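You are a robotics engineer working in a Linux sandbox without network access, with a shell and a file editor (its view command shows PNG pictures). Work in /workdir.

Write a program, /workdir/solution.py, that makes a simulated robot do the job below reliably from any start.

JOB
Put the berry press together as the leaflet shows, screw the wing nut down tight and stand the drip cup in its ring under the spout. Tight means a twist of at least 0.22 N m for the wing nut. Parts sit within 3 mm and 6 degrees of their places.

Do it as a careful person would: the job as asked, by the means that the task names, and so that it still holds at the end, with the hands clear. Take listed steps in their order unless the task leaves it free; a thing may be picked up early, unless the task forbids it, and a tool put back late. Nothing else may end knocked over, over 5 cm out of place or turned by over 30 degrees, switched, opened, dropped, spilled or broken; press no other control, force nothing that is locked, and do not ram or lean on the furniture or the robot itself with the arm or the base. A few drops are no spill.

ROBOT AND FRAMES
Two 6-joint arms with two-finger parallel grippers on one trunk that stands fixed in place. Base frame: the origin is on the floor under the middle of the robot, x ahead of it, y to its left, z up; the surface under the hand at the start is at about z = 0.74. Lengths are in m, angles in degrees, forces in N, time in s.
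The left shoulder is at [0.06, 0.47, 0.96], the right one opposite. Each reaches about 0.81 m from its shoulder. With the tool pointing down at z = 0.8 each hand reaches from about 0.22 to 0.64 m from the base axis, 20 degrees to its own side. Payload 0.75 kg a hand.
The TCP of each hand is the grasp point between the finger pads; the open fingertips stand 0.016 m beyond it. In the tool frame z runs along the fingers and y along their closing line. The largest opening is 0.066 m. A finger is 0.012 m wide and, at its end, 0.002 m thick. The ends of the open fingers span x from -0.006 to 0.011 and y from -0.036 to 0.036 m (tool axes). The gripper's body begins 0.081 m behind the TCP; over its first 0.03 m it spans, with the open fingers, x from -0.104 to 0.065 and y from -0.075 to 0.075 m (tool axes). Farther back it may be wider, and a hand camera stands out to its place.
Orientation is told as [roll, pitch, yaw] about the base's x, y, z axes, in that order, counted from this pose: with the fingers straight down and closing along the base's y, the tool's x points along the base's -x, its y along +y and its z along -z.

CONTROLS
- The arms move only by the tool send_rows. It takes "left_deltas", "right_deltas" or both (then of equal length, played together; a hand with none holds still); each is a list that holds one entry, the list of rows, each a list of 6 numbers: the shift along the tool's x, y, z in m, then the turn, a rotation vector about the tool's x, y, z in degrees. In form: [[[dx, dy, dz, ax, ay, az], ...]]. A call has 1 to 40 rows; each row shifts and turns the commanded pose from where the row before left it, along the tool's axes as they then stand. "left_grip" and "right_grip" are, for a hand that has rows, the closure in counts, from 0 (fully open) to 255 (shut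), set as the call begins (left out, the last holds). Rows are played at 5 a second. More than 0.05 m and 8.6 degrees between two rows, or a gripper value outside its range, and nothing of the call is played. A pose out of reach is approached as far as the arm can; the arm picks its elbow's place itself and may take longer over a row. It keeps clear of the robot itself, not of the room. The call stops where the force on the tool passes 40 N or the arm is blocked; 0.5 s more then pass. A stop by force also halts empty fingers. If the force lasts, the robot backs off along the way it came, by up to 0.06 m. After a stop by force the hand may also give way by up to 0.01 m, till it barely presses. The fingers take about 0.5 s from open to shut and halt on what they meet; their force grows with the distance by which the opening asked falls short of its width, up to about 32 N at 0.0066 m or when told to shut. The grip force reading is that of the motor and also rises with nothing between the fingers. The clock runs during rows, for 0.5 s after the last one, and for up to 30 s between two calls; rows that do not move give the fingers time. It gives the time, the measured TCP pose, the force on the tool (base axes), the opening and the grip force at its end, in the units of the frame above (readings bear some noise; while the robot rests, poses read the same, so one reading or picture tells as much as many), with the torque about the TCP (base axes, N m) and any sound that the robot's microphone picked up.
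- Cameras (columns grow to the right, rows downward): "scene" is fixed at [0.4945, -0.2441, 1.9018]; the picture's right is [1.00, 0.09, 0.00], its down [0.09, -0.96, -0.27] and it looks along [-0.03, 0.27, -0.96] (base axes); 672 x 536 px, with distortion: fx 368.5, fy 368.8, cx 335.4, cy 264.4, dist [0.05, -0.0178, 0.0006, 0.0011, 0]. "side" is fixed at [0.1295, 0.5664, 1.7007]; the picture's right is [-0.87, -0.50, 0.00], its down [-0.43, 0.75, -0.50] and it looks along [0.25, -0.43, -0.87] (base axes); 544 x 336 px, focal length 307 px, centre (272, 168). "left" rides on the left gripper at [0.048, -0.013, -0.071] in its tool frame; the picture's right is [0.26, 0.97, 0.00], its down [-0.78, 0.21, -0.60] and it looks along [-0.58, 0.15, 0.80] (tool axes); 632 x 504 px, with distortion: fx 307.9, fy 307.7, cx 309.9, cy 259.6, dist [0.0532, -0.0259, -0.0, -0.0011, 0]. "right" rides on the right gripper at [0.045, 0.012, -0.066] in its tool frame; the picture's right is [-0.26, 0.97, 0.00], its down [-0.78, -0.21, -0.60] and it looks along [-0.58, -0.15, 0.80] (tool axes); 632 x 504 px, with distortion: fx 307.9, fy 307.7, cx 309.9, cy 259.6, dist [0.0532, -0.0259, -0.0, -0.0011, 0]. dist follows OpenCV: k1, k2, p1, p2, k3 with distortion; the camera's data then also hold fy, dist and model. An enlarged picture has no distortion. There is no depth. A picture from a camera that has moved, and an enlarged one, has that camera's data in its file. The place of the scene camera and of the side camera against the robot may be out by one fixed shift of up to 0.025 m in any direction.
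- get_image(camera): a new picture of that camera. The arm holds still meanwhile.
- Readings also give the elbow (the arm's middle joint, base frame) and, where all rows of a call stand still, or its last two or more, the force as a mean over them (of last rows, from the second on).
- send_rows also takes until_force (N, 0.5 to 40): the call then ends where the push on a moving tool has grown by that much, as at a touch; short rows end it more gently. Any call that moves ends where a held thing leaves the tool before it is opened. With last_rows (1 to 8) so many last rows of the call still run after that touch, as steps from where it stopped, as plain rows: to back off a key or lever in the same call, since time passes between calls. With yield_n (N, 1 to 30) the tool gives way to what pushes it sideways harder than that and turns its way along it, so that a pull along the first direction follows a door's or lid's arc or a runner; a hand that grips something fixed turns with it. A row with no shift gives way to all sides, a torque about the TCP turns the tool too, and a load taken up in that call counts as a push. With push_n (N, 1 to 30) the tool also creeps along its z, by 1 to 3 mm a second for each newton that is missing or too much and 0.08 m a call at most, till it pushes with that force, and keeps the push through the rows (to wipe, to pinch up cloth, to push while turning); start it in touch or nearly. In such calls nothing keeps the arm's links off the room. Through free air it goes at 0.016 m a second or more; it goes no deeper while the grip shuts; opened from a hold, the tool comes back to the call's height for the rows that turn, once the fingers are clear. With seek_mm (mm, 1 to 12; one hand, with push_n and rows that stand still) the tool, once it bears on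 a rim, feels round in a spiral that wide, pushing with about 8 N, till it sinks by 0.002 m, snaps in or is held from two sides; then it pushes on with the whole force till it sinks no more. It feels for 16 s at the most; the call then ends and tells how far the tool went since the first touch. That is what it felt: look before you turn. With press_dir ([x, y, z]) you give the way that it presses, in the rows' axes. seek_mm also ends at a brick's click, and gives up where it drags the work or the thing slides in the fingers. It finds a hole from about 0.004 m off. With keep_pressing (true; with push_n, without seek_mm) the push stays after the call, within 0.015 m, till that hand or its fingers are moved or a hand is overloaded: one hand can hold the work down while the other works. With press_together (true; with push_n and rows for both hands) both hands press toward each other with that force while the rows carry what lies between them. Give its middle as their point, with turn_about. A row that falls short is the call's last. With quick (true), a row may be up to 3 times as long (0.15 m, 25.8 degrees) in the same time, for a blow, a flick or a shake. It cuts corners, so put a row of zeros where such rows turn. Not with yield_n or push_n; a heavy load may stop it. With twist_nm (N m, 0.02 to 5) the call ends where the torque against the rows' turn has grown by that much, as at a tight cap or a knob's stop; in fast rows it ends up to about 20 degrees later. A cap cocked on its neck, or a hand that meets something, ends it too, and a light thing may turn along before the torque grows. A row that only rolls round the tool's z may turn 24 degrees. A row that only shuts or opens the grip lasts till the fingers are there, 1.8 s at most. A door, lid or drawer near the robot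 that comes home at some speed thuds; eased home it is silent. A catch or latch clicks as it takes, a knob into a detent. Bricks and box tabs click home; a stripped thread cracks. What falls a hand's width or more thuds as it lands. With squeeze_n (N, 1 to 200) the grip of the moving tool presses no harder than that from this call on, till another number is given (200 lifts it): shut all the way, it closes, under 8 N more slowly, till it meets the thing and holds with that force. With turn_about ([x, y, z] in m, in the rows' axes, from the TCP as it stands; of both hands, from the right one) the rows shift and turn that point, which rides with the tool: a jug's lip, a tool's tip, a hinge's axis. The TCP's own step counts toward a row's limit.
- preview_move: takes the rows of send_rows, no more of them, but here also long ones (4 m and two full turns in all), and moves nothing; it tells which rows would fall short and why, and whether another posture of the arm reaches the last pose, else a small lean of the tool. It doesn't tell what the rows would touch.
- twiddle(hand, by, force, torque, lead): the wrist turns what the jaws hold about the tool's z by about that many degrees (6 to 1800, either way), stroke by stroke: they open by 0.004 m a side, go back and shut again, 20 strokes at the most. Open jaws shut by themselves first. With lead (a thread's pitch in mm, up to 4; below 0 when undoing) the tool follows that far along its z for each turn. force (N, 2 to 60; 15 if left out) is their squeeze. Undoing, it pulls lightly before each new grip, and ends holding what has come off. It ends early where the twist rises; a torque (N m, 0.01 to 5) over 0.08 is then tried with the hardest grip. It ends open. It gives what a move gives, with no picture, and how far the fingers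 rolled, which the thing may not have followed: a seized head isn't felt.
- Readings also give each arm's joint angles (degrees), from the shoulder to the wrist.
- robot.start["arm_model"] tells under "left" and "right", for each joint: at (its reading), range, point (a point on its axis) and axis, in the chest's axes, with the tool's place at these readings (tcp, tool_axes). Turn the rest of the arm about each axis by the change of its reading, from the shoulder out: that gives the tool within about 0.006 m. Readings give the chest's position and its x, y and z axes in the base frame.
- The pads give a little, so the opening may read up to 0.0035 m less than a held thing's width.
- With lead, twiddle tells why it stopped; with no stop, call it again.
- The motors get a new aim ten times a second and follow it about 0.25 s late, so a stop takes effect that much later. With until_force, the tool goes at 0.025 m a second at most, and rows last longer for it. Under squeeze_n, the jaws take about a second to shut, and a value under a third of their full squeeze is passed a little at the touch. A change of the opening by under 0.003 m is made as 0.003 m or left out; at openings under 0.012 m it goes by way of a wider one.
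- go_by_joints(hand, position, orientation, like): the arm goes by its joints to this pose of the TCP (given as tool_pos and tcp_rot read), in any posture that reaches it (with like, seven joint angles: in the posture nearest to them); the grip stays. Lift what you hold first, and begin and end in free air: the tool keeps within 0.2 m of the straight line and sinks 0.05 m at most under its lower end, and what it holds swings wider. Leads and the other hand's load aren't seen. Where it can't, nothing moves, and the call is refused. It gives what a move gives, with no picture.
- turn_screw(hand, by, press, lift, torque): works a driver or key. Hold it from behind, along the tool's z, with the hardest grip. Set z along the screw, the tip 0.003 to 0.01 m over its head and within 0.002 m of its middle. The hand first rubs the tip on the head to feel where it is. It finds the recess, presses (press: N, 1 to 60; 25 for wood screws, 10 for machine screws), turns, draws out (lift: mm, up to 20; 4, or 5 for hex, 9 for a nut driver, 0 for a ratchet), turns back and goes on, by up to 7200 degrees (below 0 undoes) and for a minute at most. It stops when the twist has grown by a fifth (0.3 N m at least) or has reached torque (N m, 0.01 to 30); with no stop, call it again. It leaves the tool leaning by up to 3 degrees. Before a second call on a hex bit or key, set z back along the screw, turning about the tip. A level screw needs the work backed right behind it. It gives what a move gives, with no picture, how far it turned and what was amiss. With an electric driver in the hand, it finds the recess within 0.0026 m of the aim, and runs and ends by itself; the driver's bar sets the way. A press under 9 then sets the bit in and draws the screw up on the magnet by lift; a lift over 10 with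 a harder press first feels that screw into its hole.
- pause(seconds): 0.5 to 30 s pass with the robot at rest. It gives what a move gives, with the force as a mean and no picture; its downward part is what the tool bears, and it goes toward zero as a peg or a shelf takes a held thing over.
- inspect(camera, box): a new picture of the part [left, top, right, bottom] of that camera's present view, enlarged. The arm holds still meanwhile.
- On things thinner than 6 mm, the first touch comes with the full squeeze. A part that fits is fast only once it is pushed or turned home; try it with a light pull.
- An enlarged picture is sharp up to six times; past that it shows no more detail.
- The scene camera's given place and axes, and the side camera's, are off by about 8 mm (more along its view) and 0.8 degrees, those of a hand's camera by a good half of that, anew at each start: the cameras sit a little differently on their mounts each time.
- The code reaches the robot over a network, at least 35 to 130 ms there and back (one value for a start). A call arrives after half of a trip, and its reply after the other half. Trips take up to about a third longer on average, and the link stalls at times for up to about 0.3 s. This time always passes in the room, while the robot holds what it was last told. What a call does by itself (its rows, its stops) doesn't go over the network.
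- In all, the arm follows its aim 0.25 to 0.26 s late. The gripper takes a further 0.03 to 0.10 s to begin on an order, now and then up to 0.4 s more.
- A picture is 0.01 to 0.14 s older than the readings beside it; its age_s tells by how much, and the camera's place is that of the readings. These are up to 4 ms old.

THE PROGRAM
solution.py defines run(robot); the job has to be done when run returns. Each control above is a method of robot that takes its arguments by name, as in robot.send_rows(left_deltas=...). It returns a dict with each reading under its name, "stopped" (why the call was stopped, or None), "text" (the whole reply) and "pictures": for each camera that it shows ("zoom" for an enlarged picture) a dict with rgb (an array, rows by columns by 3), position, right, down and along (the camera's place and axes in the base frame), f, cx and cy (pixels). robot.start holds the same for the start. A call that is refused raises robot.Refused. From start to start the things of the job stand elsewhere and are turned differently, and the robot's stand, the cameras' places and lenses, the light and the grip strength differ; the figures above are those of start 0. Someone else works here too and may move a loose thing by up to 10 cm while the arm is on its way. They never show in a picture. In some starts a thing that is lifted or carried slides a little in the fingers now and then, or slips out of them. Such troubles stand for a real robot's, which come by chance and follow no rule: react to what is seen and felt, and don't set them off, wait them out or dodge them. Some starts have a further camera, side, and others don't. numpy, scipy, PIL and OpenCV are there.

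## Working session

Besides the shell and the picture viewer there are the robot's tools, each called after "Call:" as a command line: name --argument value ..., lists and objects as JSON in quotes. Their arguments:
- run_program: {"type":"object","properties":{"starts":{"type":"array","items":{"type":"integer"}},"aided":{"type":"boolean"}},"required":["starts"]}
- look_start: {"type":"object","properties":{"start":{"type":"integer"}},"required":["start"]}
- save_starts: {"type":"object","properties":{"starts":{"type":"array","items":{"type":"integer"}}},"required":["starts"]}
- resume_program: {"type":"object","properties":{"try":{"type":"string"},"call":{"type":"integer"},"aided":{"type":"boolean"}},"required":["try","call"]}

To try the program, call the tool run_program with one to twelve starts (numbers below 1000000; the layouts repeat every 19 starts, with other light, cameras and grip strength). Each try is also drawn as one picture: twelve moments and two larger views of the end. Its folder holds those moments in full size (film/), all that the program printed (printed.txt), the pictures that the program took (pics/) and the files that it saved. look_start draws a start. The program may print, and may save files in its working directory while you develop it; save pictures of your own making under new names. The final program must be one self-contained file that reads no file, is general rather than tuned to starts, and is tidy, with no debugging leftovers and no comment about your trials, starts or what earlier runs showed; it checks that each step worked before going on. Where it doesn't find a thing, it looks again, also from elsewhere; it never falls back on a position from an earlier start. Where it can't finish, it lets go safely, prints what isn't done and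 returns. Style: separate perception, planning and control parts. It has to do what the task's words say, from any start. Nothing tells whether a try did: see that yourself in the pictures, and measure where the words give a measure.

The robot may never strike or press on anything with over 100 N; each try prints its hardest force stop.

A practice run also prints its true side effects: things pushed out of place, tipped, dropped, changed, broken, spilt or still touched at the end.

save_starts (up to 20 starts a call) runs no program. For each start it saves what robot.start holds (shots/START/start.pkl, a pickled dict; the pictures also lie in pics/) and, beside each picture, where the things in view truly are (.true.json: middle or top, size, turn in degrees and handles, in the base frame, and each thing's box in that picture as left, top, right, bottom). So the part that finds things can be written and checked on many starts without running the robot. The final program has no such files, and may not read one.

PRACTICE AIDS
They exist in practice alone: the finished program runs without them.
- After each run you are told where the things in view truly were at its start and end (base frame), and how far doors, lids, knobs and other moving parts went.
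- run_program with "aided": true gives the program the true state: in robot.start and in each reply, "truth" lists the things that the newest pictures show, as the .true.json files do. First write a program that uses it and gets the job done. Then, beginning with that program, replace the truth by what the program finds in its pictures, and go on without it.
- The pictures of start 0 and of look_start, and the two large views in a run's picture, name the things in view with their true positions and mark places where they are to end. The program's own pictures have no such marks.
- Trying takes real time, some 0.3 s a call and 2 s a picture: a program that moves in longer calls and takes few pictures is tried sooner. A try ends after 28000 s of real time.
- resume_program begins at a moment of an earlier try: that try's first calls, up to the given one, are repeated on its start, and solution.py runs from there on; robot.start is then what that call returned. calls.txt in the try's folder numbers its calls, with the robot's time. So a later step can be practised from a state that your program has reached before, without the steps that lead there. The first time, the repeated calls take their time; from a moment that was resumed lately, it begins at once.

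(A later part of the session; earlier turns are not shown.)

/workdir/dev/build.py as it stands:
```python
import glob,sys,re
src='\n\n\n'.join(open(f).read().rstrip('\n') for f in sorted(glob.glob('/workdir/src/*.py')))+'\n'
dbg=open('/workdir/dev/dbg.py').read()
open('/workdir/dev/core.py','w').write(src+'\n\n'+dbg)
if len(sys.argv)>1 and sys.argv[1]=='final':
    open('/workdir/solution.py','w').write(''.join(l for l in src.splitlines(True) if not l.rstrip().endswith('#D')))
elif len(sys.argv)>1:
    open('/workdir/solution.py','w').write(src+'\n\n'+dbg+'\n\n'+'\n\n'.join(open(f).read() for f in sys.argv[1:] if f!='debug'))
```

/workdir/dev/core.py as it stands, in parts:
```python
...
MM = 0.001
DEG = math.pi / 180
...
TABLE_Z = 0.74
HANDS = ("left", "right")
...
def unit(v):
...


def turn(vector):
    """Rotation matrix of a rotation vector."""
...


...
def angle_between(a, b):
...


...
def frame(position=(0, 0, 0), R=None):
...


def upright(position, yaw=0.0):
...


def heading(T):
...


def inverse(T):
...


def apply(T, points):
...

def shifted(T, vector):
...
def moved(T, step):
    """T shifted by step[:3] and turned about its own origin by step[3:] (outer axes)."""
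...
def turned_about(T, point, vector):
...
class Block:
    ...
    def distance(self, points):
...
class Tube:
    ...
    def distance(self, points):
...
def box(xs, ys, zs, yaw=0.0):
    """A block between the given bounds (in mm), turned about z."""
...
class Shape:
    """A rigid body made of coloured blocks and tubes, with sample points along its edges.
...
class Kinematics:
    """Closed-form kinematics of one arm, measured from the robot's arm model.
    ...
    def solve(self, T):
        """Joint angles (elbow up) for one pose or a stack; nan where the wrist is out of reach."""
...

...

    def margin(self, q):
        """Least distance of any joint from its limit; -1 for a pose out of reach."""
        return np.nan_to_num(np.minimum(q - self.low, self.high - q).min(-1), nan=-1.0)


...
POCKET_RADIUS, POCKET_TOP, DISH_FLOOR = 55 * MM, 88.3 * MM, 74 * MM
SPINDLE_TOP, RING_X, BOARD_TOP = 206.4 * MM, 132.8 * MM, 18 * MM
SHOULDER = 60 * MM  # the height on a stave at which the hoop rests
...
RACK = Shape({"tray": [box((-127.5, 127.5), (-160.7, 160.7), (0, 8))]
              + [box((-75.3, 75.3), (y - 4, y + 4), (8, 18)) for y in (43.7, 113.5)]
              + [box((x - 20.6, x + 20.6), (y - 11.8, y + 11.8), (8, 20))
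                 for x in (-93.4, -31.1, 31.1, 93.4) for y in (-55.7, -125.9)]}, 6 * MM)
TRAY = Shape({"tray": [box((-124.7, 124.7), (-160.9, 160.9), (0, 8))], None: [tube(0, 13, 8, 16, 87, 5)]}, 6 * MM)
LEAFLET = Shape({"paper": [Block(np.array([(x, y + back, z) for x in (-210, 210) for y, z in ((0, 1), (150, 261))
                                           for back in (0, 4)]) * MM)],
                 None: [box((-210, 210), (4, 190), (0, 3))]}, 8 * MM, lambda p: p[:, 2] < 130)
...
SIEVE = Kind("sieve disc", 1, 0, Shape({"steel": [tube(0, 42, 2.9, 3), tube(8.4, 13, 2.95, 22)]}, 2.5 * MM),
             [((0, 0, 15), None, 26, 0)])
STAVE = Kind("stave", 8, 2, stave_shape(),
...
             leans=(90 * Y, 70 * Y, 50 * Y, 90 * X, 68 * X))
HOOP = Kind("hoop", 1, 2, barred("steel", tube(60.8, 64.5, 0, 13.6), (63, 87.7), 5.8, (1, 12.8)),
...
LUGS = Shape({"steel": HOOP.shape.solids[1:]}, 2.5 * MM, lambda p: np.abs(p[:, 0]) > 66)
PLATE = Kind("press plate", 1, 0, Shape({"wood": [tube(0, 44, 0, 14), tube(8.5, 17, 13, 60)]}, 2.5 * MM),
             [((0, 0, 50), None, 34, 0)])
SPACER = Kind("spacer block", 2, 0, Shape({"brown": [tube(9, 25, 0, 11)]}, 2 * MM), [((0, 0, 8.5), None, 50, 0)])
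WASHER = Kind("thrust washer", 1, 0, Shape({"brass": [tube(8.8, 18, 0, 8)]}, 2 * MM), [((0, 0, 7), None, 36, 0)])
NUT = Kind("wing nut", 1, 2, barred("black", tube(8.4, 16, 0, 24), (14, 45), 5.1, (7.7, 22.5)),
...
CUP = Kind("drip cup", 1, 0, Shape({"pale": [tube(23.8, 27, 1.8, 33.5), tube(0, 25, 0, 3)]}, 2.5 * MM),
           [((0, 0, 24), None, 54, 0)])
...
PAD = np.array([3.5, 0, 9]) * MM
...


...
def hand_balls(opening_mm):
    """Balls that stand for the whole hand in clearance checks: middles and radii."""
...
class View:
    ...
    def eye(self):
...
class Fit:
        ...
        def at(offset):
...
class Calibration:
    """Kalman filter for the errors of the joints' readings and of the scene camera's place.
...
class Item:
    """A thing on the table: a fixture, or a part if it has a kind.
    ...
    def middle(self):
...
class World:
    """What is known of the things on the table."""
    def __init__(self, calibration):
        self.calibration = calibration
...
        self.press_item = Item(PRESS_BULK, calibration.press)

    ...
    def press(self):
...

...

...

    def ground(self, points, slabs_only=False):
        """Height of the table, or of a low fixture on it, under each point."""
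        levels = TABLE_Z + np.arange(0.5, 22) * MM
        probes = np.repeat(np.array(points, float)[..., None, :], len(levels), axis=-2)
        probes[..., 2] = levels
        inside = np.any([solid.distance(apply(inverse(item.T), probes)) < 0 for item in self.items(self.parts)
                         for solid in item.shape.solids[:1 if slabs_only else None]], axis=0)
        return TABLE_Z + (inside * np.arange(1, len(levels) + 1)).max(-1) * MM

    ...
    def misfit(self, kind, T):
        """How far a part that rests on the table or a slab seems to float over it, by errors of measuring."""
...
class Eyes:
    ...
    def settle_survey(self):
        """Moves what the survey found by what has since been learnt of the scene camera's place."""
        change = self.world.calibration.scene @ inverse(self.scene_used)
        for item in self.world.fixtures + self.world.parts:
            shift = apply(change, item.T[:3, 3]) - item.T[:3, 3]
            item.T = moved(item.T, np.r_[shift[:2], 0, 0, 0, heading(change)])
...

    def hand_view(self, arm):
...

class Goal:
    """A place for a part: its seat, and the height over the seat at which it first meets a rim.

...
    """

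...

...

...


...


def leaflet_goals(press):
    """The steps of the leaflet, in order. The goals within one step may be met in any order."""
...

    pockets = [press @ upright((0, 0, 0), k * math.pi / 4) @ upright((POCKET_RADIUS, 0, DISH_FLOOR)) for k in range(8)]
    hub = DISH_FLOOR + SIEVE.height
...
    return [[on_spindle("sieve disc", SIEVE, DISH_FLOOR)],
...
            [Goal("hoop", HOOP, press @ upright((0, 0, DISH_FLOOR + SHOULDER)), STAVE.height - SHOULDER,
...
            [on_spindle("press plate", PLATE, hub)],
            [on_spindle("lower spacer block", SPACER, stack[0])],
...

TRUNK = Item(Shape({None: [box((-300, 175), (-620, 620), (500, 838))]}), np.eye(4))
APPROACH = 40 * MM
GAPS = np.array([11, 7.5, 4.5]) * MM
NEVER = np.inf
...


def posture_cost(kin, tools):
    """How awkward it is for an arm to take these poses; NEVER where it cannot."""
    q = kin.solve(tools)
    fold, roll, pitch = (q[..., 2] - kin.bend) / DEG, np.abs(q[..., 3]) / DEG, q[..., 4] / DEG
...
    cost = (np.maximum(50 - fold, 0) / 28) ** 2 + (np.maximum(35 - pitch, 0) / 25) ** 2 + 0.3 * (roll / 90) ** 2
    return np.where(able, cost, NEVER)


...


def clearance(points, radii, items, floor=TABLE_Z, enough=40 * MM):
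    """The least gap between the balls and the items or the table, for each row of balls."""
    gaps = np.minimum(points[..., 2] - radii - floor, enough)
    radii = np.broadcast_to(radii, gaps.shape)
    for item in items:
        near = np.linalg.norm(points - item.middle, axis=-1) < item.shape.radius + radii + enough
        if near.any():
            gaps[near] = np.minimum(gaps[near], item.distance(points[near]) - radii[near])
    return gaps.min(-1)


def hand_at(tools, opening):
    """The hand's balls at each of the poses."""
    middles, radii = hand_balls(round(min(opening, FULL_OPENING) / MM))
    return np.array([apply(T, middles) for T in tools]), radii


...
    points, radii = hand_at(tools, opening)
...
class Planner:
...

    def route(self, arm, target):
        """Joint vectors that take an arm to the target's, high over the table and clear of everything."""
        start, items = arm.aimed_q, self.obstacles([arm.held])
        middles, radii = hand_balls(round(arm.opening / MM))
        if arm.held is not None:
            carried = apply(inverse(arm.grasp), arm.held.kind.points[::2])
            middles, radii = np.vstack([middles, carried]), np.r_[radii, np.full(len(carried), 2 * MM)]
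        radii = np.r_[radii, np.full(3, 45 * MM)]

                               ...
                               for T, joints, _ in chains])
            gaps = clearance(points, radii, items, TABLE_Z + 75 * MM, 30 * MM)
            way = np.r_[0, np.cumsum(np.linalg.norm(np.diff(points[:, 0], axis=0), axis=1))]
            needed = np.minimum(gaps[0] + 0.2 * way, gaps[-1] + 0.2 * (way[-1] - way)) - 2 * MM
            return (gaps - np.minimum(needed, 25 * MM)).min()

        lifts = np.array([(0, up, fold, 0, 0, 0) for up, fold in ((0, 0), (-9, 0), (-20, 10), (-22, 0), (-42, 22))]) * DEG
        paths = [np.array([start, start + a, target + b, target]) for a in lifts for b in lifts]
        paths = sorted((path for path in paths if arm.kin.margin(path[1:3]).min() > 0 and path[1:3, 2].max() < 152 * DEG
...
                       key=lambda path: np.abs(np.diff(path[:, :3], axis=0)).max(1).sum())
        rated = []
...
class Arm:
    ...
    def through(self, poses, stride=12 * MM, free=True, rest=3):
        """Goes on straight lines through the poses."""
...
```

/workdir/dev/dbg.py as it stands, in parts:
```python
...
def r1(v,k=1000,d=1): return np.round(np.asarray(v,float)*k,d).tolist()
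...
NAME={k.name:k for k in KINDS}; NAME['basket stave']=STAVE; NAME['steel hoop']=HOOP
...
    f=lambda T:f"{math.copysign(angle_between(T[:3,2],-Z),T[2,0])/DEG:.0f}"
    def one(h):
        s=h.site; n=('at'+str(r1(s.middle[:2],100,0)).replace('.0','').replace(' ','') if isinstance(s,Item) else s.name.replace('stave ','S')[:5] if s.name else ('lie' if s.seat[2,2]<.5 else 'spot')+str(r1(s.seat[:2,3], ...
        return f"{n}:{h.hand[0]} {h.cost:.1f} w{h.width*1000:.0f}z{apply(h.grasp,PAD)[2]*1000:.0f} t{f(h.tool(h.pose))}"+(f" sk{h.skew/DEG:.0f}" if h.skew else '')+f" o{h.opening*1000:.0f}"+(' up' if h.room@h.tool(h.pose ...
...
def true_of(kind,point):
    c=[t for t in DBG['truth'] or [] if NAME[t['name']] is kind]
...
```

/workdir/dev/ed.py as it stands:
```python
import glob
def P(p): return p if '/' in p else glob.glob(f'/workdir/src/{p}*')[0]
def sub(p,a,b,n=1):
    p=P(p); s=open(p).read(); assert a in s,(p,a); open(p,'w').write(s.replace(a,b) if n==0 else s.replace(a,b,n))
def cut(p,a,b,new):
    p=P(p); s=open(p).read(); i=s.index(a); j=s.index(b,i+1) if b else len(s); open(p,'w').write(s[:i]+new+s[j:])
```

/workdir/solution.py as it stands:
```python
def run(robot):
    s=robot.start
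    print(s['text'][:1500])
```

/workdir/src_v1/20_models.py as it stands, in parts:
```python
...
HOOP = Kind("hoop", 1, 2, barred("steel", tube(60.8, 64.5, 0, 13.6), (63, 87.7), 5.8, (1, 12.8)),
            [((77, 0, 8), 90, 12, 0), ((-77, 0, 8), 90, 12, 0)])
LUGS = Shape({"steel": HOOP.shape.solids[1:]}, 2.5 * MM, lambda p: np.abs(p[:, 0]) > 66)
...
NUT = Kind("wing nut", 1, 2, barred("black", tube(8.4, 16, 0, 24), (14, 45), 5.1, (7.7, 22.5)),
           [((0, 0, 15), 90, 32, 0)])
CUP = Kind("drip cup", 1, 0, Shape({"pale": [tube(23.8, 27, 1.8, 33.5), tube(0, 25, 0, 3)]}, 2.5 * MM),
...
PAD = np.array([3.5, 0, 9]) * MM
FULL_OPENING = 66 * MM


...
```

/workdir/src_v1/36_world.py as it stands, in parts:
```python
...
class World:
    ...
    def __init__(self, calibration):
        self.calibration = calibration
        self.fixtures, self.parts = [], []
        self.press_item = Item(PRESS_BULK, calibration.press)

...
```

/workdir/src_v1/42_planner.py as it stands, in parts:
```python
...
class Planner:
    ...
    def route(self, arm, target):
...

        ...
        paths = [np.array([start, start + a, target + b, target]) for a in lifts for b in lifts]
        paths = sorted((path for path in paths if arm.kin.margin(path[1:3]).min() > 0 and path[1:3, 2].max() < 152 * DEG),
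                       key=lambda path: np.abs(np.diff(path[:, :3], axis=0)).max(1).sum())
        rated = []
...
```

```bash
cd /workdir; cp -r src src_v1; python3 - <<'E'
import sys; sys.path.insert(0,'dev')
from ed import *
# ---------- models
sub('20','''             [((0, 0, 52), 0, 14, 0), ((0, 0, 36), 0, 14, 0.3), ((0, 0, 72), 0, 6, 0.6),
              ((0, 0, 50), 90, 32, 1.0), ((0, 0, 32), 90, 32, 1.3)],''','''             [((0, 0, 52), 0, 14, 0), ((0, 0, 36), 0, 14, 0.3), ((0, 0, 72), 0, 6, 0.6), ((0, 0, 12), 0, 14, 1.5),
              ((0, 0, 50), 90, 32, 1.0), ((0, 0, 32), 90, 32, 1.3), ((0, 0, 12), 90, 32, 1.8), ((0, 0, 68), 90, 32, 2.0)],''')
sub('20','''            [((77, 0, 8), 90, 12, 0), ((-77, 0, 8), 90, 12, 0)])''','''            [((x, 0, 8), 90, 12, 0) for x in (77, -77)]
            + [(turn(Z * yaw * DEG) @ (62.6, 0, 8), yaw, 3.7, 2.0) for yaw in (45, 90, 135, 225, 270, 315)])''')
sub('20','''           [((0, 0, 15), 90, 32, 0)])''','''           [((0, 0, 15), 90 + askew, 32, (askew / 50) ** 2) for askew in (0, 15, -15, 30, -30, 42, -42)]
           + [((x, 0, 15), 90, 10.2, 1.0) for x in (33, -33)])''')
sub('20','''LUGS = Shape({"steel": HOOP.shape.solids[1:]}, 2.5 * MM, lambda p: np.abs(p[:, 0]) > 66)\n''','''LUGS = Shape({"steel": HOOP.shape.solids[1:]}, 2.5 * MM, lambda p: np.abs(p[:, 0]) > 66)\n''')
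# ---------- goals
cut('40','class Goal:',None,'''class Goal:
    """A place for a part: its seat, and the height over the seat at which it first meets a rim.

    approach leads from free air to just over that rim, in mm along the seat's x and above the rim.
    A part with a sweep is turned clockwise by that angle once it is there. Free spots have no name.
    """

    def __init__(self, name, kind, seat, entry=0.0, approach=((0, 22), (0, 19), (0, 11)), sweep=0.0):
        self.name, self.kind, self.seat, self.entry, self.sweep = name, kind, seat, entry, sweep
        self.approach = [out * MM * seat[:3, 0] + (entry + up * MM) * Z for out, up in approach]
        self.turns = WASHER.turns if sweep else kind.turns
        self.in_press, self.part = name is not None, None

    def way(self):
        """The displacements from its seat that the part goes through."""
        shifts = [self.approach[0] + 8 * MM * Z, *self.approach, Z * self.entry / 2]
        return [frame(shift) for shift in shifts] + [self.swept(share) for share in (0.5, 1) if self.sweep]

    def swept(self, share):
        return turned_about(np.eye(4), self.seat[:3, 3], -Z * self.sweep * share)


def free_spot(kind, seat):
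    return Goal(None, kind, seat, approach=((0, 42), (0, 22), (0, 14)))


def leaflet_goals(press):
    """The steps of the leaflet, in order. The goals within one step may be met in any order."""
    def on_spindle(name, kind, height, **options):
        return Goal(name, kind, press @ upright((0, 0, height)), SPINDLE_TOP - height, **options)

    pockets = [press @ upright((0, 0, 0), k * math.pi / 4) @ upright((POCKET_RADIUS, 0, DISH_FLOOR)) for k in range(8)]
    hub = DISH_FLOOR + SIEVE.height
    stack = hub + PLATE.height + SPACER.height * np.arange(3)
    return [[on_spindle("sieve disc", SIEVE, DISH_FLOOR)],
            [Goal(f"stave {k + 1}", STAVE, seat, POCKET_TOP - DISH_FLOOR, ((10, 22), (0, 19), (0, 11)))
             for k, seat in enumerate(pockets)],
            [Goal("hoop", HOOP, press @ upright((0, 0, DISH_FLOOR + SHOULDER)), STAVE.height - SHOULDER,
                  ((0, 69), (0, 19), (0, 11)))],
            [on_spindle("press plate", PLATE, hub)],
            [on_spindle("lower spacer block", SPACER, stack[0])],
            [on_spindle("upper spacer block", SPACER, stack[1])],
            [on_spindle("thrust washer", WASHER, stack[2])],
            [on_spindle("wing nut", NUT, SPINDLE_TOP, sweep=90 * DEG)],
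            [Goal("drip cup", CUP, press @ upright((RING_X, 0, BOARD_TOP)), 5 * MM, ((22, 25), (22, 7), (0, 7)))]]
''')
# ---------- planner
cut('42','TRUNK = ','    def route(','''TRUNK = Item(Shape({None: [box((-300, 175), (-620, 620), (500, 838))]}), np.eye(4))
APPROACH = 40 * MM
GAPS = np.array([11, 7.5, 4.5]) * MM
NEVER = np.inf
RELAY_COST = 1.5


def posture_cost(kin, tools):
    """How awkward it is for an arm to take these poses; NEVER where it cannot."""
    q = kin.solve(tools)
    fold, roll, pitch = (q[..., 2] - kin.bend) / DEG, np.abs(q[..., 3]) / DEG, q[..., 4] / DEG
    able = (kin.margin(q) > 4 * DEG) & (fold > 18) & (fold < 138) & (roll < 125) & (pitch > 14)
    cost = (np.maximum(50 - fold, 0) / 28) ** 2 + (np.maximum(35 - pitch, 0) / 25) ** 2 + 0.3 * (roll / 90) ** 2
    return np.where(able, cost, NEVER)


def backed(tool, distance):
    return shifted(tool, -distance * tool[:3, 2])


def clearance(points, radii, items, floor=TABLE_Z, enough=40 * MM):
    """The least gap between the balls and the items or the table, for each row of balls."""
    gaps = np.minimum(points[..., 2] - radii - floor, enough)
    radii = np.broadcast_to(radii, gaps.shape)
    for item in items:
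        near = np.linalg.norm(points - item.middle, axis=-1) < item.shape.radius + radii + enough
        if near.any():
            gaps[near] = np.minimum(gaps[near], item.distance(points[near]) - radii[near])
    return gaps.min(-1)


def hand_at(tools, opening):
    """The hand's balls at each of the poses."""
    middles, radii = hand_balls(round(min(opening, FULL_OPENING) / MM))
    return np.array([apply(T, middles) for T in tools]), radii


def arm_at(kin, tools, opening):
    """The balls of the hand and the forearm at each of the poses."""
    points, radii = hand_at(tools, opening)
    forearms = [np.linspace(*kin.chain(q)[1][2:4], 7)[1:-1] for q in kin.solve(np.array(tools))]
    return np.concatenate([points, forearms], axis=1), np.r_[radii, np.full(5, FOREARM_RADIUS)]


def crowding(kin, tools, opening, items):
    """Cost of the arm's nearness to things at the poses. It may come close to what is under the fingertips."""
    points, radii = arm_at(kin, tools, opening)
    points = np.array([points, points + 4.5 * MM * Z]).reshape(2, -1, 3)
    touch, gap = clearance(points, np.tile(radii, len(tools)), items, enough=8 * MM)
    return NEVER if touch < 0.4 * MM or gap < 1.2 * MM else (max(5 * MM - gap, 0) / (3 * MM)) ** 2


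class Grasps:
    """Ways to hold a part: poses of the tool in the part's frame, widths and costs."""

    def __init__(self, rows):
        self.tools, self.widths, self.costs = map(np.array, zip(*rows))


@functools.lru_cache(maxsize=None)
def grasps_of(kind):
    """Each pinch of a kind of part, with the tool tilted about the line along which it closes."""
    rows, body = [], Item(kind.shape, np.eye(4))
    tilts = np.arange(-135, 136, 7.5) if kind is STAVE else np.arange(-60, 61, 5)
    for (point, closing, width, cost), tilt in itertools.product(kind.pinches, tilts * DEG):
        across = turn(Z * (closing or 0) * DEG) @ X
        ahead = turn(across * tilt) @ -Z
        R, pad = np.c_[np.cross(across, ahead), across, ahead], np.array(point) * MM
        pad[2] = max(pad[2], (1.6 + 7 * math.cos(tilt) + 5 * abs(math.sin(tilt))) * MM)
        if kind is STAVE and closing and abs(tilt) > 25 * DEG:
            pad[0] = -3 * MM * np.sign(ahead[0])
        tool = frame(pad - R @ PAD, R)
        if clearance(*hand_at([tool], (width + 3) * MM), [body], -NEVER)[0] > 0:
            rows.append((tool, width * MM, cost))
    return Grasps(rows)


class Hold:
    """One way for an arm to take a part at a site or leave it there, where the part has the given pose.

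    A skewed tool is turned about the vertical, so that its closing fingers swivel the part.
    Checking adds the fingers' opening, the direction in which the hand has room, and the steps of a lift.
    """

    def __init__(self, hand, site, pose, grasp, width, skew):
        self.hand, self.site, self.pose, self.grasp, self.width, self.skew = hand, site, pose, grasp, width, skew
        self.opening, self.room, self.lift, self.cost = None, None, None, NEVER

    def tool(self, pose):
        return turned_about(pose @ self.grasp, apply(pose @ self.grasp, PAD), Z * self.skew)


class Holds:
    """All holds that are within reach at some sites, each of which offers some poses of the part.

    Reach, also along the displacements in way, is reckoned at once. check(hold) adds the cost of crowding on demand.
    """

    def __init__(self, kinematics, grasps, sites, poses, way, check, skews=(0.0,)):
        self.grasps, self.sites, self.poses = grasps, sites, np.concatenate(poses)
        self.check, self.checked = check, {}
        up = np.einsum("kj,gji->kgi", self.poses[:, 2, :3], grasps.tools[:, :3, :3])
        heights = self.poses[:, 2] @ grasps.tools[:, :, 3].T - TABLE_Z
        k, g = np.nonzero((up[..., 2] < -math.cos(73 * DEG)) & ((up @ BULGES.T).min(-1) + heights > 17 * MM))
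        leaning = (np.arccos(np.minimum(-up[k, g, 2], 1)) / (50 * DEG)) ** 2 * np.where(up[k, g, 0] < 0, 1.2, 0.7)
        columns = []
        for hand, skew in itertools.product(kinematics, skews):
            tools = self.poses[k] @ grasps.tools[g]
            pads = tools[:, :3] @ np.r_[PAD, 1]
            tools[:, :3, :3] = turn(Z * skew) @ tools[:, :3, :3]
            tools[:, :3, 3] = pads - tools[:, :3, :3] @ PAD
            costs = np.zeros(len(k))
            for step in (np.eye(4), *way):
                able = costs < NEVER
                costs[able] = np.maximum(costs[able], posture_cost(kinematics[hand], step @ tools[able]))
            costs += leaning + grasps.costs[g] / 2 + abs(skew) / (25 * DEG)
            columns.append(np.c_[costs, k, 2 * g + HANDS.index(hand), np.full(len(k), skew)][costs < NEVER])
        self.cost, pose, grip, self.skew = np.concatenate(columns).T.copy()
        self.pose, self.grip = pose.astype(int), grip.astype(int)
        self.site = np.repeat(np.arange(len(sites)), [len(offer) for offer in poses])[self.pose]

    def confirm(self, n):
        """An entry as a hold, with its full cost."""
        if n not in self.checked:
            g, hand = divmod(self.grip[n], 2)
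            hold = Hold(HANDS[hand], self.sites[self.site[n]], self.poses[self.pose[n]], self.grasps.tools[g],
                        self.grasps.widths[g], self.skew[n])
            self.cost[n] += self.check(hold)
            hold.cost, self.checked[n] = self.cost[n], hold
        return self.checked[n]

    def as_takes(self):
        return self, self.site, self.grip

    def as_puts(self):
        return self, self.grip, self.site


def cheapest_chain(layers, bound=NEVER):
    """A cheap chain of one hold from each layer, with its cost, or None if there is none below the bound.

    A layer has holds, and for each the numbers that link it to the layers before and after.
    """
    if not all(len(holds.cost) for holds, _, _ in layers):
        return None, NEVER
    nodes, best = 1 + max(links.max() for _, *both in layers for links in both), (None, NEVER)
    for tries in itertools.count():
        totals, onward = [], np.zeros(nodes)
        for holds, before, after in reversed(layers):
            totals.insert(0, holds.cost + onward[after])
            onward = np.full(nodes, NEVER)
            np.minimum.at(onward, before, totals[0])
        if onward.min() >= min(bound, best[1] - 0.2 - 0.01 * tries):
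            return best
        node, entries = onward.argmin(), []
        for (holds, before, after), total in zip(layers, totals):
            entries.append((holds, np.where(before == node, total, NEVER).argmin()))
            node = after[entries[-1][1]]
        if all(holds.confirm(n).cost < NEVER for holds, n in entries[:1] + entries[:0:-1]):
            chain = [holds.confirm(n) for holds, n in entries]
            if sum(hold.cost for hold in chain) < min(bound, best[1]):
                best = chain, sum(hold.cost for hold in chain)


class Planner:
    """Plans chains of holds: take, put on a free spot, take again, and so on, and put in place."""

    def __init__(self, world, kinematics):
        self.world, self.kinematics = world, kinematics

    def obstacles(self, without=()):
        return self.world.items(without) + [TRUNK]

    def find_room(self, hold, tool, items, gaps):
        """Chooses how far the fingers open and which way the hand comes and goes; returns the cost."""
        kin, back, best = self.kinematics[hold.hand], -tool[:3, 2], NEVER
        directions = [(0, back)] + [(0.3, unit(back + Z)), (0.5, Z)] * bool(back[2] < 0.95)
        for k, gap in enumerate(gaps + 14 * MM * abs(math.sin(hold.skew))):
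            opening = min(hold.width + 2 * gap, FULL_OPENING)
            there = crowding(kin, [tool], opening, items) if 0.35 * k < best else NEVER
            for extra, direction in directions:
                tools = [shifted(tool, APPROACH * share * direction) for share in (0, 0.3, 0.65, 1.2)]
                extra += 0.35 * k + np.ptp(posture_cost(kin, np.array(tools)))
                if extra + there < best:
                    cost = extra + max(there, crowding(kin, tools[1:], opening, items))
                    if cost < best:
                        best, hold.opening, hold.room = cost, opening, direction
        return best

    def find_lift(self, hold, tool, pose, items):
        """Chooses the steps by which the part is lifted clear; returns the cost."""
        kin, points = self.kinematics[hold.hand], apply(pose, hold.site.kind.points)
        touching = min(clearance(points, 0.0, items), 1 * MM) - 1 * MM
        outward = unit((points.mean(0) - self.world.press[:3, 3]) * [1, 1, 0])
        inward = unit((kin.shoulder - points.mean(0)) * [1, 1, 0])
        firsts = (12 * MM * Z, -25 * MM * tool[:3, 2], 30 * MM * outward + 6 * MM * Z, 20 * MM * inward + 8 * MM * Z)
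        for k, first in enumerate(firsts):
            hold.lift = [first, first + 25 * MM * Z, first + 55 * MM * Z]
            tools = [shifted(tool, step) for step in hold.lift]
            if (posture_cost(kin, np.array(tools)).max() < NEVER
                    and clearance(points + np.array([first / 2] + hold.lift)[:, None], 0.0, items).min() > touching
                    and crowding(kin, tools, hold.width, items) < NEVER):
                return 0.4 * k
        return NEVER

    def takes(self, parts, hands=HANDS):
        """The holds that pick up one of the parts where it is."""
        kind, levels = parts[0].kind, {part: self.world.misfit(part.kind, part.T) * Z for part in parts}

        def check(hold):
            pose, others = shifted(hold.pose, -levels[hold.site]), self.obstacles([hold.site])
            tool = hold.tool(pose)
            swivelled = tool @ inverse(hold.grasp)
            if hold.skew and (kind is STAVE and pose[2, 2] > 0.5 and hold.width > 20 * MM
                              or clearance(apply(swivelled, kind.points) + 3 * MM * Z, 0.0, others) < 1 * MM):
                return NEVER
            cost = self.find_room(hold, tool, others + [Item(kind.shape, pose)], GAPS)
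            return cost + self.find_lift(hold, tool, swivelled, others) if cost < NEVER else NEVER

        skews = np.array([0, 13, -13, 26, -26, 39, -39] if kind in (STAVE, HOOP) else [0]) * DEG
        return Holds({hand: self.kinematics[hand] for hand in hands}, grasps_of(kind), parts,
                     [part.T @ kind.turns for part in parts], [], check, skews)

    def puts(self, goals, items, hands=HANDS, grasps=None):
        """The holds that set a part down at one of the goals, which differ only in their seats."""
        kind, way = goals[0].kind, goals[0].way()

        def check(hold):
            kin, tool, last = self.kinematics[hold.hand], hold.tool(hold.pose), hold.site.swept(1)
            if hold.site.sweep and np.linalg.norm(apply(hold.grasp, PAD)[:2]) > 12 * MM:
                return NEVER
            cost = self.find_room(hold, last @ tool, items + [Item(kind.shape, last @ hold.pose)], GAPS[1:])
            return max(cost, crowding(kin, np.array(way) @ tool, hold.width, items)) if cost < NEVER else NEVER

        return Holds({hand: self.kinematics[hand] for hand in hands}, grasps or grasps_of(kind), goals,
                     [goal.seat @ goal.turns for goal in goals], way, check)

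    def hardest_first(self, goals):
        """Sorts the goals of one step so that those come first which their neighbours would hinder most."""
        def hardship(goal):
            neighbours = [Item(other.kind.shape, other.seat) for other in goals if other is not goal]
            alone, among = (cheapest_chain([self.puts([goal], self.obstacles() + extra).as_puts()])[1]
                            for extra in ([], neighbours))
            return min(among, 6) + min(alone, 9)

        if len(goals) > 1:
            goals = sorted(goals, key=hardship, reverse=True)
            del goals[0].approach[0]
        return goals

    def plan(self, parts, goal, hands=HANDS, near=None, away=()):
        """The cheapest chain of holds that brings one of the parts to the goal, or None.

        First holds that are turned like the tool's pose near are preferred. If points are given
        in away, the part first goes to a free spot far from them.
        """
        items = self.obstacles(parts if len(parts) == 1 else ())
        takes, puts = self.takes(parts, hands), self.puts([goal], items)
        if near is not None:
            turned = takes.poses[takes.pose, :3, :3] @ takes.grasps.tools[takes.grip // 2, :3, :3]
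            takes.cost += 0.5 * np.minimum(np.linalg.norm(turned - near[:3, :3], axis=(1, 2)), 1)
        best, cost = (None, NEVER) if len(away) else cheapest_chain([takes.as_takes(), puts.as_puts()])
        if cost < 4 or None in (cheapest_chain([takes.as_takes()])[0], cheapest_chain([puts.as_puts()])[0]):
            return best
        spots = self.free_spots(goal.kind, items, any(part.T[2, 2] < 0.9 for part in parts), away)
        spots = self.puts(spots, items) if spots else None
        for relays in (1, 2) if spots else ():
            layers = [takes.as_takes()] + [spots.as_puts(), spots.as_takes()] * relays + [puts.as_puts()]
            chain, total = cheapest_chain(layers, cost - relays * (RELAY_COST + 0.5))
            if chain:
                best, cost = chain, total + relays * RELAY_COST
        return best

    def plan_held(self, arm, goal, width, direct=True):
        """The hold with which an arm can leave the part as it has it: at the goal, or else on a free spot."""
        items, grasp = self.obstacles([arm.held]), Grasps([(arm.grasp, width, 0)])
        chain, _ = cheapest_chain([self.puts([goal], items, [arm.name], grasp).as_puts()] * direct)
        spots = [] if chain else self.free_spots(goal.kind, items, True)
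        if spots:
            down, again = self.puts(spots, items, [arm.name], grasp).as_puts(), self.puts(spots, items).as_takes()
            chain = cheapest_chain([down, again, self.puts([goal], items).as_puts()])[0] or cheapest_chain([down])[0]
        return chain[0] if chain else None

    def free_spots(self, kind, items, lying, away=()):
        """Goals for setting a part down for a while: upright, and for a stave also on its broad face if asked."""
        postures = [upright((0, 0, 0), yaw * DEG) for yaw in (np.arange(0, 180, 22.5) if kind.fold else [0])]
        spots = [shifted(T, place) for place in self.free_places(kind.radius, items, away) for T in postures]
        if lying and kind is STAVE:
            flat = frame((-kind.height / 2, 0, 7 * MM), turn(Y * 90 * DEG))
            spots += [upright(place, yaw * DEG) @ flat
                      for place in self.free_places(42 * MM, items, away) for yaw in range(0, 360, 30)]
        return [free_spot(kind, seat) for seat in spots]

    def free_places(self, radius, items, away):
        """Level places with room round them, well spread over the known part of the table."""
        grid = np.array([(x, y, 0) for x in np.arange(0.22, 0.67, 0.01) for y in np.arange(-0.5, 0.501, 0.01)])
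        grid = grid[self.world.on_table(grid) & np.all([np.linalg.norm(grid[:, :2] - point[:2], axis=1) > 0.16
                                                        for point in away], axis=0)]
        grid[:, 2] = self.world.ground(grid, slabs_only=True)
        ring = np.array([[math.cos(a), math.sin(a), 0] for a in np.arange(12) * math.pi / 6])
        rings = grid[:, None] + np.vstack([(radius + 7 * MM) * ring, 0.5 * radius * ring])
        grid = grid[np.all(self.world.ground(rings) == grid[:, 2:], axis=1)]
        column = np.vstack([radius * ring + Z * z for z in np.arange(30, 110, 19) * MM] + [30 * MM * Z])
        loose = [item for item in items if item.kind]
        room = np.minimum(clearance(grid[:, None] + column, 0.0, items, 0, 28 * MM),
                          clearance(grid[:, None] + 5 * MM * Z, radius, loose, -NEVER, 28 * MM))
        far = np.max([np.linalg.norm(grid - kin.shoulder, axis=1) for kin in self.kinematics.values()], axis=0)
        places = []
        for k in np.argsort(0.1 * far - room):
            if room[k] > 14 * MM and all(np.linalg.norm(grid[k] - other) > 0.035 + 0.2 * max(far[k] - 0.72, 0)
                                         for other in places):
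                places.append(grid[k])
        return places

''')
sub('42','''        paths = sorted((path for path in paths if arm.kin.margin(path[1:3]).min() > 0 and path[1:3, 2].max() < 152 * DEG),
''','''        paths = sorted((path for path in paths if arm.kin.margin(path[1:3]).min() > 0 and path[1:3, 2].max() < 152 * DEG
                        and arm.kin.outreach(path[1:3]).min() > 0.09),
''')
sub('15','''    def margin(self, q):''','''    def outreach(self, q):
        """How far the wrist is ahead of the axis of the first joint."""
        return self.upper * np.sin(q[..., 1] + self.bend) + self.lower * np.sin(q[..., 1] + q[..., 2])

    def margin(self, q):''')
sub('20','''FULL_OPENING = 66 * MM
''','''FULL_OPENING, FOREARM_RADIUS = 66 * MM, 38 * MM
BULGES = np.array([(53, 0, -82), (-104, 0, -116), (0, 66, -88), (0, -66, -88)]) * MM
''')
sub('36','''    def ground(self,''','''    def note_extent(self):
        """Whatever lies between things that stand on the table is table too."""
        feet = [apply(item.T, item.shape.solids[0].corners) for item in self.items() if not item.placed]
        points = np.vstack([self.extent] + [foot[foot[:, 2] < TABLE_Z + 12 * MM, :2] for foot in feet])
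        self.extent = points[ConvexHull(points).vertices]

    def on_table(self, points):
        sides = ConvexHull(self.extent).equations
        return (points[:, :2] @ sides[:, :2].T + sides[:, 2]).max(1) < -10 * MM

    def ground(self,''')
sub('36','''        self.fixtures, self.parts = [], []
''','''        self.fixtures, self.parts, self.extent = [], [], np.zeros((0, 2))
''')
sub('38','''            item.T = moved(item.T, np.r_[shift[:2], 0, 0, 0, heading(change)])
''','''            item.T = moved(item.T, np.r_[shift[:2], 0, 0, 0, heading(change)])
        self.world.note_extent()
''')
cut('/workdir/dev/dbg.py','def describe(m):','def true_of','''def describe(chain):
    f=lambda T:f"{math.copysign(angle_between(T[:3,2],-Z),T[2,0])/DEG:.0f}"
    def one(h):
        s=h.site; n=('at'+str(r1(s.middle[:2],100,0)).replace('.0','').replace(' ','') if isinstance(s,Item) else s.name.replace('stave ','S')[:5] if s.name else ('lie' if s.seat[2,2]<.5 else 'spot')+str(r1(s.seat[:2,3],100,0)).replace('.0','').replace(' ',''))
        return f"{n}:{h.hand[0]} {h.cost:.1f} w{h.width*1000:.0f}z{apply(h.grasp,PAD)[2]*1000:.0f} t{f(h.tool(h.pose))}"+(f" sk{h.skew/DEG:.0f}" if h.skew else '')+f" o{h.opening*1000:.0f}"+(' up' if h.room@h.tool(h.pose)[:3,2]>-.999 else '')
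    return ' > '.join(one(h) for h in chain)
''')
E
cat > dev/plan.py <<'E'
import sys,time; sys.path.insert(0,'dev')
from det import *
st=pickle.load(open('shots/0/start.pkl','rb')); KIN={h:Kinematics(st['arm_model'][h],st['chest position']) for h in HANDS}
def load(s):
    d=pickle.load(open(f'dev/world{s}.pkl','rb')); w=World(Calibration(np.eye(4),d['press']))
    w.fixtures=[Item(sh,T) for sh,T in zip((RACK,TRAY,LEAFLET),d['fix'])]; w.parts=[Item(NAME[n].shape,T,NAME[n]) for n,T in d['parts']]
    w.note_extent(); return w
if __name__=='__main__':
  lim=float(sys.argv[2]) if len(sys.argv)>2 else 4
  for s in eval(sys.argv[1]):
    w=load(s); P=Planner(w,KIN); out=[]; t=time.time(); n=0
    for step in leaflet_goals(w.press):
        for goal in P.hardest_first(step):
            for k in range(4):
                parts=[q for q in w.parts if q.kind is goal.kind and not q.placed]; t0=time.time()
                c=P.plan(parts,goal) if parts else None
                if c is None: out.append(f'  **{goal.name} NONE {[np.round(q.middle,2).tolist() for q in parts]} {time.time()-t0:.0f}s'); break
                n+=1
                if max(h.cost for h in c)>lim or len(c)>4 or time.time()-t0>8: out.append('  '+describe(c)+f' {time.time()-t0:.0f}s')
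                part=c[0].site; part.T=c[1].pose
                if c[1].site is goal: part.placed=True; goal.part=part; break
    print(s,f'{time.time()-t:.0f}s moves',n,*('\n'+o for o in out),flush=True)
E
export OMP_NUM_THREADS=1; python3 dev/build.py; python3 dev/plan.py "[1]" 0
```

```text
1 3s moves 16 
  at[34,-25]:r 0.4 w26z15 t-30 o48 > sieve:r 0.5 w26z15 t-30 o41 0s 
  at[47,53]:l 0.3 w14z52 t30 o36 > S3:l 0.4 w14z52 t30 o29 0s 
  at[28,6]:r 0.3 w14z52 t-23 o36 > S2:r 0.3 w14z52 t-22 o29 0s 
  at[59,14]:l 0.3 w14z52 t-22 o36 > S4:l 0.2 w14z52 t-23 o29 0s 
  at[29,10]:l 0.1 w14z52 t15 o36 > S8:l 0.1 w14z52 t15 o29 0s 
  at[31,32]:l 0.7 w6z72 t38 o28 > S1:l 1.4 w6z72 t38 o21 0s 
  at[39,50]:l 0.1 w14z52 t15 o36 > S6:l 0.1 w14z52 t15 o29 0s 
  at[32,48]:l 0.1 w14z52 t15 o36 > S5:l 0.1 w14z52 t15 o29 0s 
  at[61,7]:l 1.0 w14z52 t-30 o36 > S7:l 0.5 w14z52 t-30 o29 0s 
  at[58,30]:l 1.0 w12z10 t14 o34 > hoop:l 0.1 w12z10 t15 o27 0s 
  at[42,-55]:r 0.3 w34z50 t30 o56 > press:r 0.4 w34z50 t30 o49 0s 
  at[48,-21]:r 0.2 w50z10 t25 o66 > lower:r 0.3 w50z10 t25 o65 0s 
  at[72,-39]:r 0.4 w50z10 t30 o66 > upper:r 0.3 w50z10 t30 o65 0s 
  at[46,-40]:r 0.2 w36z10 t25 o58 > thrus:r 0.3 w36z10 t25 o51 0s 
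  at[67,-20]:r 0.4 w32z15 t35 o54 > wing :r 0.7 w32z15 t35 o47 up 0s 
  at[50,-31]:r 0.1 w54z24 t15 o66 > drip :r 1.4 w54z24 t15 o66 1s
```

```bash
cd /workdir; export OMP_NUM_THREADS=1; cat > dev/pa.sh <<'E'
export OMP_NUM_THREADS=1; cd /workdir; python3 dev/build.py
(timeout 560 python3 dev/plan.py "range(0,19,2)" $1 > /tmp/p1 2>&1 & timeout 560 python3 dev/plan.py "range(1,19,2)" $1 > /tmp/p2 2>&1; wait); cat /tmp/p1 /tmp/p2
E
bash dev/pa.sh 3
```

```text
0 26s moves 17 
  at[50,48]:l 0.0 w14z52 t-0 o36 > spot[30,6]:l 0.0 w14z52 t0 o29 > spot[30,6]:r 0.2 w14z52 t-23 o29 > S2:r 0.3 w14z52 t-23 o29 12s 
  at[26,13]:r 1.3 w32z50 t-23 sk13 o60 > S7:r 3.2 w32z50 t67 o41 up 11s
2 34s moves 18 
  at[65,4]:l 3.1 w6z72 t-45 sk-13 o34 up > S7:l 1.4 w6z72 t-45 o21 13s 
  at[39,24]:l 3.4 w14z12 t8 sk-26 o35 > spot[36,47]:l 2.9 w14z12 t-60 o29 > spot[36,47]:l 0.1 w14z52 t15 o29 > S4:l 0.1 w14z52 t15 o29 15s
4 8s moves 16 
  **upper spacer block NONE [[0.61, 0.03, 0.74]] 0s
6 13s moves 17
8 15s moves 16 
  at[43,52]:l 2.8 w32z50 t-67 o54 > S3:l 3.0 w32z50 t-67 o47 5s 
  at[71,12]:l 3.6 w32z68 t-52 o54 up > S5:l 3.1 w32z68 t-53 o41 5s
10 25s moves 18 
  at[66,30]:l 0.8 w32z50 t16 o54 > spot[43,40]:l 1.6 w32z50 t60 o47 > spot[43,40]:l 0.1 w14z52 t15 o29 > S1:l 0.1 w14z52 t15 o29 10s 
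  at[50,24]:l 1.9 w32z50 t-7 sk-26 o66 > S4:l 3.7 w32z50 t68 o41 up 9s
12 24s moves 18 
  at[57,24]:l 0.7 w32z32 t1 o54 > lie[45,31]:l 0.7 w32z32 t0 o47 > lie[45,31]:l 1.1 w32z32 t38 o47 > S4:l 3.3 w32z32 t-52 o41 9s 
  at[48,33]:l 1.7 w32z32 t-38 o54 > S4:l 2.9 w32z32 t52 o41 9s
14 7s moves 14 
  **upper spacer block NONE [[0.62, 0.01, 0.74]] 0s 
  **wing nut NONE [[0.57, -0.19, 0.76]] 6s
16 10s moves 17 
  **upper spacer block NONE [[0.64, 0.06, 0.74]] 0s
18 1s moves 15 
  **wing nut NONE [[0.76, -0.33, 0.75]] 0s
1 3s moves 16
3 35s moves 17 
  at[32,16]:l 3.0 w32z12 t-31 o54 up > lie[39,26]:l 1.7 w32z12 t-30 o47 up > lie[39,26]:l 1.7 w32z32 t-45 o47 > S8:l 3.2 w32z32 t45 o41 up 21s 
  at[41,29]:l 1.7 w32z32 t-45 o54 > S8:l 3.2 w32z32 t45 o41 up 11s
5 22s moves 19 
  **drip cup NONE [[0.63, 0.07, 0.76]] 1s
7 56s moves 19 
  at[24,39]:l 0.1 w14z52 t15 o36 > spot[23,-8]:l 0.1 w14z52 t15 o29 > spot[23,-8]:r 0.1 w14z52 t15 o29 > S1:r 0.1 w14z52 t15 o29 13s 
  at[32,10]:l 0.7 w32z32 t10 o54 > S5:l 3.9 w32z32 t-67 o41 11s 
  at[61,14]:l 0.8 w32z50 t30 o54 > lie[36,30]:l 1.0 w32z50 t30 o47 > lie[36,30]:l 1.1 w32z50 t45 o47 > S7:l 2.2 w32z50 t-45 o41 9s 
  at[52,7]:l 1.7 w32z32 t-15 sk13 o60 > lie[35,31]:l 1.7 w32z32 t-15 o47 > lie[35,31]:l 1.9 w32z50 t-53 o47 > S6:l 2.1 w32z50 t37 o41 12s 
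  at[38,33]:l 1.6 w32z50 t-38 o54 > S6:l 3.1 w32z50 t52 o41 9s
9 8s moves 17
11 18s moves 19
13 8s moves 17 
  at[49,25]:l 0.7 w32z32 t3 o54 > S4:l 3.1 w32z32 t52 o41 up 2s
15 7s moves 16
17 11s moves 17 
  at[31,39]:l 1.2 w32z50 t45 o54 > spot[28,4]:l 1.5 w32z50 t-45 o47 > spot[28,4]:r 0.1 w14z52 t15 o29 > S1:r 0.1 w14z52 t15 o29 9s
```

```bash
cd /workdir; export OMP_NUM_THREADS=1; cat > dev/why.py <<'E'
import sys; sys.path.insert(0,'dev')
from plan import *
import collections
def upto(s,name):
    w=load(s); P=Planner(w,KIN)
    for g in itertools.chain(*leaflet_goals(w.press)):
        if g.name.startswith(name): return w,P,g
        q=min((q for q in w.parts if q.kind is g.kind and not q.placed),key=lambda q:min(np.linalg.norm(q.middle-k.shoulder) for k in KIN.values())); q.T=g.seat; q.placed=True; g.part=q
def why(H,w,P,without):
    c=collections.Counter(); best={}
    for n in range(len(H.cost)):
        h=H.confirm(n)
        if h.cost<NEVER: key=(h.hand,'ok')
        else:
            pts,r=arm_at(KIN[h.hand],[h.tool(h.pose)],h.width+9*MM); worst=(clearance(pts,r,[])[0],'table')
            for it in P.obstacles(without):
                d=it.distance(pts[0])-r
                if d.min()<worst[0]: worst=(d.min(),(it.kind.name if it.kind else 'press' if it.shape is PRESS_BULK else 'fix')+' ball '+str(np.round(apply(inverse(h.tool(h.pose)),pts[0][d.argmin()])*1000).astype(int).tolist()))
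            key=(h.hand,worst[1].split(' ball')[0] if worst[0]<.002 else 'way')
            if key not in best or worst[0]>best[key][0]: best[key]=(round(worst[0]*1000,1),worst[1],round(angle_between(h.tool(h.pose)[:3,2],-Z)/DEG))
        c[key]+=1
    print('  ',{k:(v,best.get(k)) for k,v in c.items()})
if __name__=='__main__':
  for s,name in eval(sys.argv[1]):
    w,P,g=upto(s,name); parts=[q for q in w.parts if q.kind is g.kind and not q.placed]
    print(s,name,[r1(q.middle,1,3) for q in parts],[[round(float(np.linalg.norm((q.middle-k.shoulder)[:2])),3) for k in KIN.values()] for q in parts], round(heading(parts[0].T)/DEG))
    why(P.takes(parts),w,P,parts); why(P.puts([g],P.obstacles(parts)),w,P,parts)
E
python3 dev/why.py "[(4,'upper'),(14,'upper'),(16,'upper'),(14,'wing'),(18,'wing'),(5,'drip')]"
```

```text
4 upper [[0.613, 0.031, 0.745]] [[0.706, 0.746]] 0
   {('left', 'press'): (6, (np.float64(-46.4), 'press ball [-78, 12, -122]', 45)), ('left', 'hoop'): (2, (np.float64(-38.0), 'hoop ball [0, 0, -175]', 45))}
   {('left', 'ok'): (395, None), ('right', 'ok'): (35, None)}
14 upper [[0.616, 0.013, 0.744]] [[0.72, 0.736]] 0
   {}
   {('left', 'ok'): (392, None), ('right', 'ok'): (34, None)}
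16 upper [[0.637, 0.056, 0.745]] [[0.711, 0.781]] 0
   {('left', 'press'): (4, (np.float64(-15.6), 'press ball [-98, -12, -122]', 45))}
   {('left', 'ok'): (474, None)}
14 wing [[0.566, -0.19, 0.76]] [[0.831, 0.578]] -2
   {('right', 'ok'): (158, None), ('right', 'fix'): (2, (np.float64(-2.6), 'fix ball [-98, 12, -122]', 49)), ('right', 'way'): (2, (np.float64(7.0), 'fix ball [9, 22, 16]', 5)), ('right', 'drip cup'): (3, (np.float64(-10.4), 'drip cup ball [-98, -12, -122]', 49))}
   {('left', 'way'): (619, (np.float64(14.7), 'press ball [8, -21, 16]', 15)), ('left', 'ok'): (1287, None)}
18 wing [[0.764, -0.326, 0.752]] [[1.062, 0.718]] 54
   {}
   {('left', 'ok'): (217, None), ('left', 'way'): (116, (np.float64(14.3), 'press ball [9, 21, 16]', 30)), ('right', 'ok'): (104, None), ('right', 'way'): (46, (np.float64(14.4), 'press ball [-1, 20, 16]', 45))}
5 drip [[0.63, 0.074, 0.755]] [[0.694, 0.788]] 1
   {('left', 'stave'): (1, (np.float64(-24.9), 'stave ball [-8, -21, -244]', 59)), ('left', 'wing nut'): (25, (np.float64(-19.2), 'wing nut ball [-22, -40, -289]', 46)), ('left', 'hoop'): (2, (np.float64(-22.9), 'hoop ball [0, 0, -200]', 56)), ('left', 'press'): (1, (np.float64(-21.1), 'press ball [-98, 12, -122]', 51))}
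   {('left', 'hoop'): (110, (np.float64(1.1), 'hoop ball [53, -12, -82]', 15)), ('left', 'stave'): (79, (np.float64(1.6), 'stave ball [-78, 12, -122]', 5)), ('left', 'press'): (69, (np.float64(1.4), 'press ball [-18, 53, -33]', 55)), ('left', 'way'): (15, (np.float64(2.0), 'press ball [25, -56, -44]', 50)), ('left', 'fix'): (1, (np.float64(-0.8), 'fix ball [-98, 12, -122]', 55)), ('left', 'wing nut'): (30, (np.float64(0.3), 'wing nut ball [-98, 12, -122]', 15)), ('left', 'ok'): (19, None), ('left', 'press plate'): (7, (np.float64(-32.6), 'press plate ball [-78, -12, -122]', 35)), ('left', 'spacer block'): (14, (np.float64(-23.4), 'spacer block ball [-98, -12, -122]', 10)), ('right', 'press'): (8, (np.float64(1.4), 'press ball [-18, 53, -33]', 55)), ('right', 'way'): (13, (np.float64(2.0), 'press ball [25, -56, -44]', 50)), ('right', 'fix'): (3, (np.float64(-0.9), 'fix ball [-98, -12, -122]', 55)), ('right', 'ok'): (40, None)}
```

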